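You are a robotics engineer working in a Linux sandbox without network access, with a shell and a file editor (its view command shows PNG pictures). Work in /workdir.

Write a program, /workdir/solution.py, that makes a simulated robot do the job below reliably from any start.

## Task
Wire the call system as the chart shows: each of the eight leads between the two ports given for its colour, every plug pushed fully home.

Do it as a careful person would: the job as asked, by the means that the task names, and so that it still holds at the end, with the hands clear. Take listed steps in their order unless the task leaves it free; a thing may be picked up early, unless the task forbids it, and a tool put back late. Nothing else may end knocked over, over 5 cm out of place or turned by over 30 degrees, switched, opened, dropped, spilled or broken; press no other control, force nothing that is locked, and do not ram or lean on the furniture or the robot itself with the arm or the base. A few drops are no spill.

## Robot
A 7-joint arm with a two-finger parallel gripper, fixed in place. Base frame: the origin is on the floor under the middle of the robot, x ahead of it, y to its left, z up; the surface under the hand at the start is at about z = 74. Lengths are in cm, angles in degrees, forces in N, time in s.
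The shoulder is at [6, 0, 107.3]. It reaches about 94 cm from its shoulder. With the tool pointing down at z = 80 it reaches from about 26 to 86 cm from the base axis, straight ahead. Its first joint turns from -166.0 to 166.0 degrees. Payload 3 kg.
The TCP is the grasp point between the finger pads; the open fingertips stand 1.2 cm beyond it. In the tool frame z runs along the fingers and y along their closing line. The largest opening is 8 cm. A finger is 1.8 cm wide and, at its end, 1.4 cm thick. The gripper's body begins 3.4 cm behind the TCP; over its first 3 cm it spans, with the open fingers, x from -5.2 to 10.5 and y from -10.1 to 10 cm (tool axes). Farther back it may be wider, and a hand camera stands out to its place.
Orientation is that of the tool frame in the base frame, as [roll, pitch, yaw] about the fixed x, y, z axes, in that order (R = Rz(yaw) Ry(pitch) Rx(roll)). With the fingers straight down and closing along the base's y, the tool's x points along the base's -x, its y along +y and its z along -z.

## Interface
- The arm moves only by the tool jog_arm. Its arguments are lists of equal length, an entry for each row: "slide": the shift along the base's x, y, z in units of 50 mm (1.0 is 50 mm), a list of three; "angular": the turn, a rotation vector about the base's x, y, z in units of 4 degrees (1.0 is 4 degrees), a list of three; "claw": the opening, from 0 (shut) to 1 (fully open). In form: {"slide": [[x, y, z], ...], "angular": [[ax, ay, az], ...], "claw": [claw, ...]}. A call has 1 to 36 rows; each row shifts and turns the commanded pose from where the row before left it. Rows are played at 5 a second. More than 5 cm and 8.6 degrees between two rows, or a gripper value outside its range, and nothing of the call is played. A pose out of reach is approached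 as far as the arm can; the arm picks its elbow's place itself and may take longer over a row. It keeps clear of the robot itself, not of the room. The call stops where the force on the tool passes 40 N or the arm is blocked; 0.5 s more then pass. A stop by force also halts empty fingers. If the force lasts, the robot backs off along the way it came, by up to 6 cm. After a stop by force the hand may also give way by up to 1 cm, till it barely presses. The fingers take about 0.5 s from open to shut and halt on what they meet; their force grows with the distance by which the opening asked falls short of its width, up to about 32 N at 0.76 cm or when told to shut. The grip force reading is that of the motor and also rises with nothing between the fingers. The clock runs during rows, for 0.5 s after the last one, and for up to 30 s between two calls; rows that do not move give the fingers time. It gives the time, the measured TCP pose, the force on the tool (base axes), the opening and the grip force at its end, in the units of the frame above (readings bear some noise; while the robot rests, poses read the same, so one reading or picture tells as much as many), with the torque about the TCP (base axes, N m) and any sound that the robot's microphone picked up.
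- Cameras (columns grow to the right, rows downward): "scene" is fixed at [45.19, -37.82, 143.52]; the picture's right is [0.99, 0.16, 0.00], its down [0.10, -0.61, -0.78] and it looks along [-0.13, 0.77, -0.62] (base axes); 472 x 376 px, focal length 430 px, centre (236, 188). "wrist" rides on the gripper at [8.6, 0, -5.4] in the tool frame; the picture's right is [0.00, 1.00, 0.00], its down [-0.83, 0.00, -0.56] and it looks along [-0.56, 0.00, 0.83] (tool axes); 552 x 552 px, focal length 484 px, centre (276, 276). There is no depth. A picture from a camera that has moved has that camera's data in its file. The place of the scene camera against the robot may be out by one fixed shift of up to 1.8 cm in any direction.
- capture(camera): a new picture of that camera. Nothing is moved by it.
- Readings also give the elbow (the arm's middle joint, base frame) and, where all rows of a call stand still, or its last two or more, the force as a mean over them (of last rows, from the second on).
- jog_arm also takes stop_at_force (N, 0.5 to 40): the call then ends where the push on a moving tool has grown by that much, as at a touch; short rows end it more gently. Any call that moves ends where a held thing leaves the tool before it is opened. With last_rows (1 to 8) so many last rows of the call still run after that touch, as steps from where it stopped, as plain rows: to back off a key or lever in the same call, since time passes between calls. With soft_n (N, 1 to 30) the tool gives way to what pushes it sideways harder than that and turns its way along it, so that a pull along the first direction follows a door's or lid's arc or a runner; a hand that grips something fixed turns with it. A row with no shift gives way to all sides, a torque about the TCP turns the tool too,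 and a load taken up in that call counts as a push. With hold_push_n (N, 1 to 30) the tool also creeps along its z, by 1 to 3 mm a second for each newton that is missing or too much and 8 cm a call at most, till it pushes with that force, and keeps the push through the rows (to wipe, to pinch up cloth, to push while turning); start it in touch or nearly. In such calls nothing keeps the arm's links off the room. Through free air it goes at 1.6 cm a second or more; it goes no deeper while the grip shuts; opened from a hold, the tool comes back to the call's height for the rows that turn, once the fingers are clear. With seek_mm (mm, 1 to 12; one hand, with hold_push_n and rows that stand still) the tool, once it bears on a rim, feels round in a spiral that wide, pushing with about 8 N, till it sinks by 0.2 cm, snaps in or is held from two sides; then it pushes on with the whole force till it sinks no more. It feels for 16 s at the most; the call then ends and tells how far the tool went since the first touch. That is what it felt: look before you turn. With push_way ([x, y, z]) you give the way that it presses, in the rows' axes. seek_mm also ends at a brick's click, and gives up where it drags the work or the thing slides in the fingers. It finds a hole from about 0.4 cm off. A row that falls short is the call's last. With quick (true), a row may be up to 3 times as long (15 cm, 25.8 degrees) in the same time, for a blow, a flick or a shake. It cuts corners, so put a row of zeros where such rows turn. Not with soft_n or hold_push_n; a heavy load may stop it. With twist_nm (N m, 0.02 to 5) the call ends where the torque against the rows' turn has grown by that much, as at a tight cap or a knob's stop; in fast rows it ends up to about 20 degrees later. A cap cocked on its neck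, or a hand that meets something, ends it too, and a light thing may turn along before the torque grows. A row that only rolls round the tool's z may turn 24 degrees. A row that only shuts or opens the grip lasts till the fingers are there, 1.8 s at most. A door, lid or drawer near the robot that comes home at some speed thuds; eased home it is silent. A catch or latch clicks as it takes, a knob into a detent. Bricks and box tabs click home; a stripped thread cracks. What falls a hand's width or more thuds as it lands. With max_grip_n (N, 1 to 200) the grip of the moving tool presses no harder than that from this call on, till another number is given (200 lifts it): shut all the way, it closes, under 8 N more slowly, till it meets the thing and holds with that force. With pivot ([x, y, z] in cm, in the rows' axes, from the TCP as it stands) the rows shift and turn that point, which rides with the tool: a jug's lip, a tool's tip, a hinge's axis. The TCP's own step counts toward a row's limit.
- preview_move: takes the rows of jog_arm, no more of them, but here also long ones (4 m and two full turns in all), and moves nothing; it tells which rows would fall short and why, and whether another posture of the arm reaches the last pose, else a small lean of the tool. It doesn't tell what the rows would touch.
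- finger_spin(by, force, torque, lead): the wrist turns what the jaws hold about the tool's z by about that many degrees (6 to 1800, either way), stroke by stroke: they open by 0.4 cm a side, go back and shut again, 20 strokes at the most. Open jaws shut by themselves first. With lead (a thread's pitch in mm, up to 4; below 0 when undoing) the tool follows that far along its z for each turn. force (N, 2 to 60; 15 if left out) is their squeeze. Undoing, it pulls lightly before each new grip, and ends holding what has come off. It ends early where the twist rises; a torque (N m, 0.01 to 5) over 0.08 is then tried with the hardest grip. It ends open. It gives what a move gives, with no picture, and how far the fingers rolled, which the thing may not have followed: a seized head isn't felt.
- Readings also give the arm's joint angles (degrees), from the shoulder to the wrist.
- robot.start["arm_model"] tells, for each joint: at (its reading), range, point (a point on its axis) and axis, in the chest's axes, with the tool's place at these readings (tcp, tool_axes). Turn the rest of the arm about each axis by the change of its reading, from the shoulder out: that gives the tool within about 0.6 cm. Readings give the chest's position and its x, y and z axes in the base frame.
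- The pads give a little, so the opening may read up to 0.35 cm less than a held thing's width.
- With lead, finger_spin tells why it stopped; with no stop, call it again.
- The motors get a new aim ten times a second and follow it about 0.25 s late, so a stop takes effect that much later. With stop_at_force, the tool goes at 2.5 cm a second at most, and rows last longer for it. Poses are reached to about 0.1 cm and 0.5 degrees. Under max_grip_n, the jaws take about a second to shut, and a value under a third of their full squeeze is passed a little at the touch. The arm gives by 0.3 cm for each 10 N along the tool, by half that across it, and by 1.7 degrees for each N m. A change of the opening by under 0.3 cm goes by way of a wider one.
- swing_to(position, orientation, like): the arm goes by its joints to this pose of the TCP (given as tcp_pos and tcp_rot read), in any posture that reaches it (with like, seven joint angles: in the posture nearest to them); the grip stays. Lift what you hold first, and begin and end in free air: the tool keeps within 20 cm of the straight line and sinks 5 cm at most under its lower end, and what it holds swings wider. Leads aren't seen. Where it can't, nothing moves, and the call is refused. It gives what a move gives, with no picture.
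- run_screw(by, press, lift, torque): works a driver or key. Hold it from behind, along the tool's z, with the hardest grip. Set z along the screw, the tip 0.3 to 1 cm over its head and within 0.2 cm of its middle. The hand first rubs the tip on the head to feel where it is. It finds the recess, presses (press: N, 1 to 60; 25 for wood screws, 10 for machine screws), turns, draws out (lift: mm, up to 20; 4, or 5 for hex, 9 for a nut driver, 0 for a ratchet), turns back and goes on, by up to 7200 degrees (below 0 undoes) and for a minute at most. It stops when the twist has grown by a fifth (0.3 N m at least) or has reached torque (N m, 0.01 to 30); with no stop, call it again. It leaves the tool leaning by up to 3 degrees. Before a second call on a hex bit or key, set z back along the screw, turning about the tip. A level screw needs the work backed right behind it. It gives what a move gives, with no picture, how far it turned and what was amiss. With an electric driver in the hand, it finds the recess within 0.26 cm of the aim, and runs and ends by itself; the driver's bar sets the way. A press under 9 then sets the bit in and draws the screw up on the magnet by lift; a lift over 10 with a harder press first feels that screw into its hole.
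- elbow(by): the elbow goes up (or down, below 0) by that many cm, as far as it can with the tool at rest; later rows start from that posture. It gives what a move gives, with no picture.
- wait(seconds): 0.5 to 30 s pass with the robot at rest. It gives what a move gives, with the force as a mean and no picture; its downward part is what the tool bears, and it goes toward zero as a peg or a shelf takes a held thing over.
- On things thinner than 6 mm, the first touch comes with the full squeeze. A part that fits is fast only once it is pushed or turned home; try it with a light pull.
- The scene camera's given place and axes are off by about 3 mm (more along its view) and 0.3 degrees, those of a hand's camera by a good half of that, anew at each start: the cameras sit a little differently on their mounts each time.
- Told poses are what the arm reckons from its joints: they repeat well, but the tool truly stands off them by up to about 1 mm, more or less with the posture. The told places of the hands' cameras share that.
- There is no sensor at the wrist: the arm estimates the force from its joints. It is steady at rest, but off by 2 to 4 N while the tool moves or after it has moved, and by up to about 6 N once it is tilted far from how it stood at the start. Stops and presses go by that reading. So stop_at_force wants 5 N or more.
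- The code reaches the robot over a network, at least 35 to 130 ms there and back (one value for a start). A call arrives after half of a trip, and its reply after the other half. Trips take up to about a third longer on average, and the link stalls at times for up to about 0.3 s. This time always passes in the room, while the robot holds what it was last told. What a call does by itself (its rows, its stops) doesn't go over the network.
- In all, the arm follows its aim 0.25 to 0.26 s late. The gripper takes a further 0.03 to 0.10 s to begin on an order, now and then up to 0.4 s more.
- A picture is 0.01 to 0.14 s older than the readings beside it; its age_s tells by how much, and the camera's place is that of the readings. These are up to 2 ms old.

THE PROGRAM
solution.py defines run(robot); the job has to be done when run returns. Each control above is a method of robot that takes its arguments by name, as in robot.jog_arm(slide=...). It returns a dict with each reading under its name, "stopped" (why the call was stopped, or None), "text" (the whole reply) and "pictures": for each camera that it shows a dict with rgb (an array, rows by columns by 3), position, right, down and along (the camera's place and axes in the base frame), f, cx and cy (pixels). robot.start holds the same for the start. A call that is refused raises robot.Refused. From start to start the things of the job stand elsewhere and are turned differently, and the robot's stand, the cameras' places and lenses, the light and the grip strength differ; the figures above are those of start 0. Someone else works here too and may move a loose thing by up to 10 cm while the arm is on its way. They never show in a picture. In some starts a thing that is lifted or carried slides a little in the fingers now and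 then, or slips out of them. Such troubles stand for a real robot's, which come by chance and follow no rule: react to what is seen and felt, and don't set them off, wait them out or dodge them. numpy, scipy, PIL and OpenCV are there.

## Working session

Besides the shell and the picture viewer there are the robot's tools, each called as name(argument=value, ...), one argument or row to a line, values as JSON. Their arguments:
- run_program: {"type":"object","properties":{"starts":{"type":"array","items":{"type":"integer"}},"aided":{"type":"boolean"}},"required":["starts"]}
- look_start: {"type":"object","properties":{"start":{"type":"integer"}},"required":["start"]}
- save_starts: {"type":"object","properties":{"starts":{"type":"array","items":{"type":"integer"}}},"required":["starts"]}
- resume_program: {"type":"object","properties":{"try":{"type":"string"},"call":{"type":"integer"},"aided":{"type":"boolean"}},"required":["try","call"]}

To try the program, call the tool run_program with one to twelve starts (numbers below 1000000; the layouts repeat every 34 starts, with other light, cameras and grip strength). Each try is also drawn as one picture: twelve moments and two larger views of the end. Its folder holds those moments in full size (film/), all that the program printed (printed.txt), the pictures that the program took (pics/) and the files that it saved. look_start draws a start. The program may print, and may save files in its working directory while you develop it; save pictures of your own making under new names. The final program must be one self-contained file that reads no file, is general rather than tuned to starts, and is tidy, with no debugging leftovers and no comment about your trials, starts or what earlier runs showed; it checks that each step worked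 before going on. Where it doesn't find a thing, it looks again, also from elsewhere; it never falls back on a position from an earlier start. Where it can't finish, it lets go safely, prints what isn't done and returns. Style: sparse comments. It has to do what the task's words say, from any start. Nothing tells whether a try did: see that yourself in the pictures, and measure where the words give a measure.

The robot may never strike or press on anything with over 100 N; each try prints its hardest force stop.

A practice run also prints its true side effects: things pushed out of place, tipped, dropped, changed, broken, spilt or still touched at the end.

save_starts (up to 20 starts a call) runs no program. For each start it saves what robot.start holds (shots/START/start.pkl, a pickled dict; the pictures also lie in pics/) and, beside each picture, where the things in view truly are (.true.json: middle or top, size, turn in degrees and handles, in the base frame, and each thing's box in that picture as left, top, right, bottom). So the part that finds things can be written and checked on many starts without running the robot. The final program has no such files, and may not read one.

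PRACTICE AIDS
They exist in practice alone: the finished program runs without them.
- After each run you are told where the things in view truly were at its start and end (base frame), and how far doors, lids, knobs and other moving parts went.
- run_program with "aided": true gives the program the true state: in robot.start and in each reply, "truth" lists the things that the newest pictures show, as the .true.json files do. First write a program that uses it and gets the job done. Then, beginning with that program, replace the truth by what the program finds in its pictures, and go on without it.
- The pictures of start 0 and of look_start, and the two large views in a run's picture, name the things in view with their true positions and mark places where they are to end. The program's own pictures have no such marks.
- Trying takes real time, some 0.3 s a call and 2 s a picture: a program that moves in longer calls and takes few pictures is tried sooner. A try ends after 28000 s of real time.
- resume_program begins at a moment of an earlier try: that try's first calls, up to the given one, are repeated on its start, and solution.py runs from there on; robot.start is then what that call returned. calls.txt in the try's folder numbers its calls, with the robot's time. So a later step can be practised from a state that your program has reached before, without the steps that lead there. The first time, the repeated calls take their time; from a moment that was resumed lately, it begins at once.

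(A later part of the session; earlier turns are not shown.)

```bash
cd /workdir && cat src/p0_base.py src/p2_see.py
```

```text
"""Wires the call system: finds the rack, then picks up each plug and pushes it into its port.

Rack frame (cm): origin on the table under the middle of the port face, x into the rack, y to the left, z up.
"""
from collections import namedtuple
from functools import cache, partial
from itertools import combinations, islice, permutations, product

import cv2
import numpy as np
from scipy.ndimage import map_coordinates, maximum_filter1d, median_filter
from scipy.optimize import least_squares
from scipy.spatial.transform import Rotation

TABLE, TABLE_FRONT, TABLE_END = 74.0, -34.0, 55.0
# y from, y to, depth, height
UNITS = [(33.0, 42.5, 8, 6.2), (15.9, 29.6, 10, 7.0), (-9.8, 12.7, 11, 7.4), (-26.6, -13.0, 9, 6.0),
         (-42.5, -28.9, 10, 7.0)]
PORT_Z = 3.47
PORTS = {
    'sender SOUND': ('jack', 40.0), 'sender VIDEO': ('hdmi', 35.5),
    'sound SCREEN': ('jack', 27.0), 'sound LINE': ('jack', 22.8), 'sound USB': ('usb', 18.6),
    'computer VIDEO': ('hdmi', 10.1), 'computer USB': ('usb', 5.8), 'computer SOUND': ('jack', 1.5),
    'computer NET': ('net', -2.8), 'computer POWER': ('dc', -7.1),
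    'hub NET 1': ('net', -15.6), 'hub NET 2': ('net', -19.8), 'hub POWER': ('dc', -24.0),
    'power OUT 1': ('dc', -31.5), 'power OUT 2': ('dc', -35.7), 'power NET': ('net', -39.9),
}
CHART = {
    'white': ('sound USB', 'computer USB'), 'pink': ('sender SOUND', 'sound SCREEN'),
    'purple': ('sender VIDEO', 'computer VIDEO'), 'green': ('sound LINE', 'computer SOUND'),
    'red': ('computer POWER', 'power OUT 1'), 'blue': ('computer NET', 'hub NET 1'),
    'orange': ('hub POWER', 'power OUT 2'), 'yellow': ('hub NET 2', 'power NET'),
}
# Size of the plug's body, length of its metal tip, and the outline of the port (height 0: round).
Kind = namedtuple('Kind', 'length width height tip outline')
KINDS = {
    'jack': Kind(2.8, 1.11, 1.11, 1.4, (0.58, 0)), 'dc': Kind(2.8, 1.11, 1.11, 1.0, (0.76, 0)),
    'usb': Kind(2.8, 1.6, 1.2, 0.9, (1.42, 0.68)), 'hdmi': Kind(2.8, 1.96, 1.2, 0.9, (1.62, 0.66)),
    'net': Kind(2.8, 1.58, 1.2, 1.3, (1.4, 1.0)),
}
BOOT, CABLE = 1.2, 38.0
# Hue and saturation, with the table taken as grey.
HUES = {'pink': (-24, 0.14), 'purple': (265, 0.22), 'green': (122, 0.24), 'red': (2, 0.48),
        'blue': (222, 0.35), 'orange': (25, 0.40), 'yellow': (50, 0.35)}
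COLOURS = list(CHART)
CAMERA_AT, CAMERA_ALONG = (8.6, 0, -5.4), (-0.5621, 0, 0.8271)
UP = np.array([0.0, 0.0, 1.0])


def turn(yaw, pitch=0.0, roll=0.0):
    """Rotation in degrees; a positive pitch raises the x axis."""
    return Rotation.from_euler('xyz', [roll, -pitch, yaw], degrees=True).as_matrix()


def wrap(angle):
    return (angle + 180) % 360 - 180


def blur(image, sigma):
    return cv2.GaussianBlur(image, (0, 0), sigma)


def ramp(value, low, high):
    return np.clip((value - low) / (high - low), 0, 1)


def kind_of(colour):
    return KINDS[PORTS[CHART[colour][0]][0]]


class Frame:
    """The rack frame within the base frame."""

    def __init__(self, x, y, yaw, z=TABLE):
        self.origin, self.yaw, self.axes = np.array([x, y, z], float), yaw, turn(yaw)

    def to_base(self, point):
        return self.origin + self.axes @ point

    def from_base(self, point):
        return (np.asarray(point, float) - self.origin) @ self.axes


BASE = Frame(0, 0, 0, 0)


class View:
    """A picture with its camera placed in a frame; mount is the camera's error (shift, turn)."""

    def __init__(self, picture, frame=BASE, mount=np.zeros(6)):
        axes = np.array([picture['right'], picture['down'], picture['along']], float).T
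        self.pos = frame.from_base(np.array(picture['position']) + axes @ mount[:3])
        self.axes = frame.axes.T @ axes @ Rotation.from_rotvec(mount[3:], degrees=True).as_matrix()
        self.f, self.centre = picture['f'], np.array([picture['cx'], picture['cy']]) - 0.5
        self.rgb = picture['rgb']

    def depth(self, points):
        return (points - self.pos) @ self.axes[:, 2]

    def project(self, points):
        local = (points - self.pos) @ self.axes
        return self.centre + self.f * local[..., :2] / np.maximum(local[..., 2:], 0.05)

    def sample(self, image, points, outside=0.0, how=cv2.INTER_LINEAR):
        """The image's values at a 2-D array of points."""
        pixels = self.project(points).astype(np.float32)
        return cv2.remap(image, pixels[..., 0], pixels[..., 1], how, borderValue=(outside,) * 4)


# ---------------------------------------------------------------- seeing the leads

WHITE, EMPTY, HIDDEN, SOLID = COLOURS.index('white'), len(COLOURS), len(COLOURS) + 1, -1


def table_colour(pictures):
    pixels = np.concatenate([p['rgb'][:len(p['rgb']) // 2:4, ::4].reshape(-1, 3) for p in pictures]) + 2.0
    pixels = pixels[pixels.sum(1) > np.median(pixels.sum(1))]
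    return np.median(pixels / pixels.mean(1, keepdims=True), 0)


def box_corners(*spans):
    return np.array(list(product(*spans)), float)


class Sight(View):
    """A view with, for each pixel, its lead (label) and how surely it shows each colour (maps).

    The glossy units count as hidden, but for what lies within the bare parts.
    """

    def __init__(self, picture, frame, mount, table, bare=()):
        super().__init__(picture, frame, mount)
        balanced = (self.rgb / table).astype(np.float32)
        r, g, b = np.moveaxis(blur(balanced, 0.9) + 6, -1, 0)
        light = (r + g + b) / 3
        across, along = (r - (g + b) / 2) / (3 * light), 0.866 * (g - b) / (3 * light)
        hue, saturation = np.degrees(np.arctan2(along, across)), np.hypot(across, along)
        nearest = np.argmin([abs(wrap(hue - h)) for h, _ in HUES.values()], 0)
        self.maps = {colour: ramp(saturation / full, 0.22, 0.55) * (nearest == i) * ramp(-abs(wrap(hue - h)), -26, -16)
                     for i, (colour, (h, full)) in enumerate(HUES.items())}
        hidden = self.cover([box_corners((-0.15 if height > 1 else -0.8, depth), (u0 - 0.2, u1 + 0.2), (0, height))
                             for u0, u1, depth, height in UNITS + [(-45.5, 45.5, 12, 0.3)]]
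                            + [box_corners((x, x + 5), (-TABLE_END - 40, -TABLE_END), (0,)) for x in range(-45, 30, 5)])
        size = len(light)
        hidden[int(0.71 * size):, :int(0.24 * size)] = hidden[int(0.71 * size):, -int(0.24 * size):] = 1
        vivid = cv2.dilate(((sum(self.maps.values()) > 0.15) | (saturation > 0.07)).astype(np.uint8), np.ones((5, 5)))

        # White differs from the table mainly by being a little bluer.
        def background(image, fill):
            small = np.where(vivid | hidden, fill, image)[2::6, 2::6]
            return cv2.resize(blur(median_filter(small, 21, mode='nearest'), 3), image.shape[::-1])

        r, g, b = np.moveaxis(np.log(blur(balanced * (1 - vivid[..., None]), 1.6) + 2), -1, 0)
        blueness = b - (r + g) / 2
        self.light = light / background(light, np.median(light[:size // 2]))
        self.maps['white'] = (ramp(blueness - background(blueness, 0), 0.014, 0.038)
                              * ramp(self.light, 0.55, 0.7) * (1 - vivid))
        stack = np.array([self.maps[colour] for colour in COLOURS])
        self.label = np.where(stack.max(0) > 0.5, stack.argmax(0), EMPTY).astype(np.uint8)
        self.label[hidden > self.cover(bare)] = HIDDEN

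    def cover(self, parts, margin=0):
        """The pixels of these convex parts, each given by its corners."""
        mask = np.zeros(self.rgb.shape[:2], np.uint8)
        for corners in parts:
            if self.depth(corners).max() > 1:
                pixels = self.project(corners).clip(-2e4, 2e4).round().astype(np.int32)
                cv2.fillConvexPoly(mask, cv2.convexHull(pixels), 1)
        return cv2.dilate(mask, np.ones((2 * margin + 1,) * 2))

    def without(self, plugs):
        """The labels with these plugs marked as something in the way."""
        label = self.label.copy()
        for plug in plugs:
            body, boot, tip = plug.outlines()
            label[(self.cover([body, boot, tip], 5) > 0) & (label == COLOURS.index(plug.colour))] = HIDDEN
            label[(self.cover([tip], 8) > 0) & (label == WHITE)] = HIDDEN
        return label

    def evidence(self, colour):
        """How surely each pixel shows the colour, and whether it can tell: other things may be in front."""
        other = (self.label != COLOURS.index(colour)) & (self.label != EMPTY)
        return self.maps[colour].astype(np.float32), 1 - cv2.dilate(other.astype(np.float32), np.ones((5, 5)))


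class Plug:
    """A plug's body: its middle, and its turn in degrees with x toward the tip."""

    def __init__(self, colour, pose, quality=0.0):
        self.colour, self.kind, self.pose, self.quality = colour, kind_of(colour), np.array(pose, float), quality
        self.pos, (self.yaw, self.pitch, self.roll) = self.pose[:3], self.pose[3:]
        self.axes = turn(self.yaw, self.pitch, self.roll)

    def at(self, along):
        return self.pos + along * self.axes[:, 0]

    def outlines(self):
        """Corners of the body, of the boot behind it, and of the tip."""
        length, width, height, tip, outline = self.kind
        angles = np.radians(np.arange(22.5, 360, 45))
        ring = np.stack([np.cos(angles), np.sin(angles)], -1) / np.cos(angles[0])
        section, metal = ring * width / 2, ring * (outline[0] - 0.15) / 2
        if outline[1]:
            section = np.sign(ring) * [width / 2, height / 2] - 0.08 * np.sign(ring) * (abs(ring) < 0.9)
            metal = np.sign(ring) * (np.array(outline) - 0.1) / 2
        end = length / 2
        parts = (((-end, section), (end, section)), ((-end - BOOT, 0.25 * ring), (-end, 0.36 * ring)),
                 ((end, metal), (end + tip, metal)))
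        return [self.pos + np.array([(x, *p) for x, cut in part for p in cut]) @ self.axes.T for part in parts]

    def shell(self, boot=1.0):
        """Small solid balls along its edges, like those of clutter; the boot is taken so many times as long."""
        points = np.concatenate([np.linspace(part[8:], part[8:] + stretch * (part[:8] - part[8:]), 10).reshape(-1, 3)
                                 for part, stretch in zip(self.outlines(), (1, boot, 1))])
        return np.c_[points, np.tile([0.05, SOLID], (len(points), 1))]


def silhouette(view, corners, pixels, softness):
    hull = cv2.convexHull(view.project(corners).astype(np.float32))[:, 0].astype(float)
    edges = np.roll(hull, -1, 0) - hull
    normals = edges[:, ::-1] * [1, -1] / (np.linalg.norm(edges, axis=1, keepdims=True) + 1e-9)
    outside = (normals @ pixels.T - (normals * hull).sum(1, keepdims=True)).max(0)
    return 0.5 - 0.5 * np.tanh(outside / softness)


def fit_plug(sights, guess, spread, twin=None):
    """Fits the plug's silhouette to the sights; spread is how far each part of the pose may leave the guess."""
    plug, upper = guess, guess.outlines()[0][:, 2] > guess.pos[2]
    for fuzz in (0.2, 0.07):
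        patches = []
        for sight in sights:
            scale = sight.f / max(sight.depth(plug.pos), 4)
            region = sight.cover([np.concatenate(plug.outlines()[:2])], int(scale * (0.25 + 2 * fuzz)))
            stride = max(1, int(scale * fuzz))
            rows, cols = (i * stride for i in np.nonzero(region[::stride, ::stride]))
            shown, known = sight.evidence(plug.colour)
            pixels, weight = np.stack([cols, rows], -1).astype(float), known[rows, cols]
            shown = blur(shown, 0.7 * scale * fuzz)[rows, cols]
            if twin:
                weight = weight * (1 - sight.cover(twin.outlines()[:2], int(0.12 * scale))[rows, cols] * (shown > 0.3))
            if len(pixels):
                patches.append((sight, pixels, shown, weight, scale * fuzz, stride / scale))
        if not patches:
            return Plug(plug.colour, plug.pose)

        def models(pose):
            body, boot, tip = Plug(plug.colour, pose).outlines()
            for sight, pixels, shown, _, softness, _ in patches:
                whole, rear = (silhouette(sight, part, pixels, softness) for part in (body, boot))
                if plug.colour == 'white':
                    # Its shaded sides take on the table's tint, and its metal tip may pass for white.
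                    top, metal = (silhouette(sight, part, pixels, softness) for part in (body[upper], tip))
                    whole = np.clip(shown, top, np.maximum(whole, metal))
                yield np.maximum(whole, rear)

        def errors(pose):
            return np.concatenate([(model - shown) * weight * size / 0.07
                                   for model, (_, _, shown, weight, _, size) in zip(models(pose), patches)]
                                  + [(pose - guess.pose) / spread])

        steps = np.array([0.01, 0.01, 0.01, 0.5, 0.5, 1.0])

        def slopes(pose):
            return ((np.array([errors(pose + d) for d in np.diag(steps)]) - errors(pose)) / steps[:, None]).T

        plug = Plug(plug.colour, least_squares(errors, plug.pose, slopes, x_scale=steps, max_nfev=15, ftol=1e-3).x)
    hit = miss = 0
    for model, (_, _, shown, weight, _, size) in zip(models(plug.pose), patches):
        hit += np.sum(model * shown * weight) * size ** 2
        miss += np.sum((model - shown) ** 2 * weight) * size ** 2
    return Plug(plug.colour, plug.pose, hit / (hit + 3 * miss + 0.2 * len(patches)))


def spot_plugs(sights, colour, xs, ys, heights):
    """Likely places of plugs of a colour within the spans xs and ys, best first."""
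    step, (length, width) = 0.2, kind_of(colour)[:2]
    x, y = np.meshgrid(np.arange(xs[0] - 3, xs[1] + 3, step), np.arange(ys[0] - 3, ys[1] + 3, step), indexing='ij')
    grid = np.stack(np.meshgrid(*[np.arange(-15, 16) * step] * 2, indexing='ij'), -1)
    images = [np.dstack([(2 * shown - 1) * known, 1.0 * (s.label != HIDDEN)]).astype(np.float32)
              for s in sights for shown, known in [s.evidence(colour)]]
    best, poses = np.full(x.shape, -9.0), np.zeros(x.shape + (2,))
    for z in heights:
        total = sum(s.sample(image, np.stack([x, y, 0 * x + z], -1)) for s, image in zip(sights, images))
        top = total[..., 0] / np.maximum(total[..., 1], 1)
        for yaw in range(-180, 180, 15) if top.max() > 0.5 else ():
            a, u = np.moveaxis(grid @ turn(yaw)[:2, :2], -1, 0)
            beyond, behind = abs(a) - length / 2, a < 0
            shape = ((1.0, (beyond < -0.1) & (abs(u) < width / 2 - 0.1)),
                     (0.35, behind & (beyond > 0.3) & (beyond < 1.5) & (abs(u) < 0.22)),
                     (-0.25, ~behind & (beyond > 1.0) & (beyond < 1.6) & (abs(u) < 0.5)))
            for side in (u, -u):
                zones = shape + ((-0.25, (beyond < 0) & (abs(side - width / 2 - 0.6) < 0.25)),
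                                 (-0.2, behind & (abs(beyond - 1.0) < 0.4) & (abs(abs(u) - 0.9) < 0.2)))
                score = cv2.filter2D(top, -1, sum(w * zone / zone.sum() for w, zone in zones)) - 0.03 * z
                poses[score > best] = z, yaw
                best = np.maximum(best, score)
    best[(x < xs[0]) | (x > xs[1]) | (y < ys[0]) | (y > ys[1])] = -9
    found = []
    while best.max() > 0.9 and len(found) < 4:
        at = np.unravel_index(best.argmax(), best.shape)
        found.append(Plug(colour, [x[at], y[at], *poses[at], 0, 0], best[at]))
        local = (np.stack([x, y, 0 * x + found[-1].pos[2]], -1) - found[-1].pos) @ found[-1].axes
        best[(abs(local[..., 0]) < 2.2) & (abs(local[..., 1]) < width - 0.25)] = -9
    return found


def trace(sights, plug, length):
    """Follows the cable from a plug's boot. Gives points half a cm apart, and how well each is seen (-1 to 1)."""
    images = []
    for sight in sights:
        own = sight.label == COLOURS.index(plug.colour)
        depth, gap = (cv2.distanceTransform(m.astype(np.uint8), cv2.DIST_L2, 5) for m in (own, sight.label == EMPTY))
        images.append(np.dstack([depth + own - gap, sight.label != HIDDEN]).astype(np.float32))
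    bends = np.array(list(product(np.arange(-32, 33, 8), np.arange(-16, 17, 8))), float)
    paths = np.r_[plug.at(-plug.kind.length / 2 - BOOT), 1][None, None]
    headings, scores = np.array([[plug.yaw + 180, -plug.pitch]]), np.zeros(1)
    for _ in range(int(2 * length)):
        headings = headings[:, None] + bends
        yaw, pitch = np.radians(np.moveaxis(headings, -1, 0))
        ahead = np.stack([np.cos(yaw) * np.cos(pitch), np.sin(yaw) * np.cos(pitch), np.sin(pitch)], -1)
        points = paths[:, -1:, :3] + 0.5 * ahead
        headings[points[..., 2] < 0.2, 1] = 0
        points[..., 2] = np.maximum(points[..., 2], 0.2)
        values = [(np.clip(found[..., 0] * s.depth(points) / s.f / 0.2, -1, 1), found[..., 1])
                  for s, image in zip(sights, images) for found in [s.sample(image, points)]]
        total, views = np.sum(values, 0)
        seen = total / np.maximum(views, min(2, len(sights)))
        scores = (scores[:, None] + seen - (bends ** 2).sum(1) / 40 ** 2 - 0.02 * points[..., 2]).ravel()
        order = np.argsort(-scores)[:1500]
        states = np.c_[points.reshape(-1, 3)[order] / 0.12, headings.reshape(-1, 2)[order] / 12].round()
        keep = order[np.sort(np.unique(states, axis=0, return_index=True)[1])[:150]]
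        paths = np.concatenate([paths[keep // len(bends)], np.dstack([points, seen]).reshape(-1, 1, 4)[keep]], 1)
        headings, scores = headings.reshape(-1, 2)[keep], scores[keep]
    return paths[0, :, :3], paths[0, :, 3]


def doubled(sight, plug, line):
    """For each point of a plug's cable, how surely another strand of it lies across or along it nearby."""
    disc = np.array([(x, y, 0) for x, y in product(np.arange(-1.3, 1.35, 0.1), repeat=2) if np.hypot(x, y) < 1.3])
    labels = sight.sample(sight.without([plug]), line[:, None] + disc, HIDDEN, cv2.INTER_NEAREST)
    area = 0.01 * (labels == COLOURS.index(plug.colour)).sum(1)
    return ramp(maximum_filter1d(area, 5, origin=-1), 1.2, 1.5)


def find_plugs(sights, colour, xs, ys, heights):
    """The plugs of a colour within the spans xs and ys, best first."""
    spread = np.array([1, 1, 0.3, 30, 8, 8] if len(sights) > 1 else [1, 1, 0.1, 30, 3, 5])

    def settle(spot, twin=None):
        best = None
        for yaw, roll in ((0, 0), (180, 0), (0, 90))[:2 + bool(spot.kind.outline[1] and len(sights) > 1)]:
            plug = fit_plug(sights, Plug(colour, spot.pose + [0, 0, 0, yaw, 0, roll]), spread, twin)
            sunk = max(plug.kind.height / 2 - 0.2 - plug.pos[2], 0)
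            plug.quality += 0.15 * (trace(sights, plug, 2.5)[1][1:].mean() - 0.8) - roll / 3000 - 0.3 * sunk
            best = plug if best is None or plug.quality > best.quality else best
            if best.quality > 0.74:
                break
        return best

    spots = spot_plugs(sights, colour, xs, ys, heights)
    plugs = []
    for i, spot in enumerate(spots):
        twins = [p for p in plugs + spots[i + 1:2] if np.linalg.norm(p.pos - spot.pos) < spot.kind.width + 2]
        plug = settle(spot, twins[0] if twins else None)
        if plug.quality > 0.45 and all(np.linalg.norm(plug.pos - p.pos) > 0.8 * plug.kind.height for p in plugs):
            plugs.append(plug)
    return sorted(plugs, key=lambda p: -p.quality)[:2]


def plugs_round(sights, colour, middle, reach):
    (x, y, _), heights = middle, [0.6, 1.2, 1.8, 2.5, 3.3]
    return find_plugs(sights, colour, (x - reach, min(x + reach, -0.5)), (y - reach, y + reach), heights)


def clutter(sights, middle, plugs):
    """Balls that fill the leads round a place, these plugs left out: rows of x, y, z, radius and colour."""
    step = 0.125
    flat = np.arange(-6.5, 6.5, step)
    points = np.stack(np.meshgrid(middle[0] + flat, middle[1] + flat, np.arange(0.2, 6, step), indexing='ij'), -1)
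    points = points.reshape(-1, 3)
    points = points[points[:, 0] < 0]
    labels, radii = np.zeros((0, len(points)), np.uint8), np.zeros((0, len(points)))
    for sight in sights:
        label = sight.without(plugs)
        label[(cv2.dilate((label == WHITE).astype(np.uint8), np.ones((5, 5))) > 0) & (label == EMPTY)] = WHITE
        label = np.pad(label, 1, constant_values=HIDDEN)
        inside = sum(cv2.distanceTransform((label == i).astype(np.uint8), cv2.DIST_L2, 5) for i in range(EMPTY))
        cols, rows = (sight.project(points) + 1.5).clip(0, len(label) - 1).astype(int).T
        labels = np.r_[labels, [label[rows, cols]]]
        radii = np.r_[radii, [inside[rows, cols] * sight.depth(points) / sight.f]]
        keep = labels[-1] != EMPTY
        points, labels, radii = points[keep], labels[:, keep], radii[:, keep]
    balls = []
    for i in range(EMPTY):
        radius = np.where(labels == i, radii, 9).min(0)
        keep = ((labels == i).sum(0) >= 2) & (radius > 0.11)
        balls.append(np.c_[points[keep], np.minimum(radius[keep], 0.55), np.full(keep.sum(), i)])
    return np.concatenate(balls)


def weave(sight, colours):
    """The place (x, y) where two leads lie over and under each other by turns, or None."""
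    x, y = np.meshgrid(np.arange(TABLE_FRONT, 0, 0.08), sight.pos[1] + np.arange(-20, 20, 0.08))
    floor = np.stack([x, y, 0 * x + 0.3], -1)
    label = sight.sample(sight.label, floor, HIDDEN, cv2.INTER_NEAREST)

    def cable(colour):
        _, parts, stats, _ = cv2.connectedComponentsWithStats((label == COLOURS.index(colour)).astype(np.uint8))
        return (parts > 0) & (stats[:, cv2.CC_STAT_AREA] > 60)[parts]

    def pieces(lead, bridges):
        return len(np.unique(cv2.connectedComponents((lead | bridges).astype(np.uint8))[1][lead]))

    leads = [cable(colour) for colour in colours]
    meeting = np.all([cv2.distanceTransform((~lead).astype(np.uint8), cv2.DIST_L2, 5) < 7 for lead in leads], 0)
    log('cuts', colours, [pieces(lead, False) - pieces(lead, meeting) for lead in leads])  #DBG
    return floor[meeting, :2].mean(0) if all(pieces(lead, meeting) < pieces(lead, False) for lead in leads) else None
```

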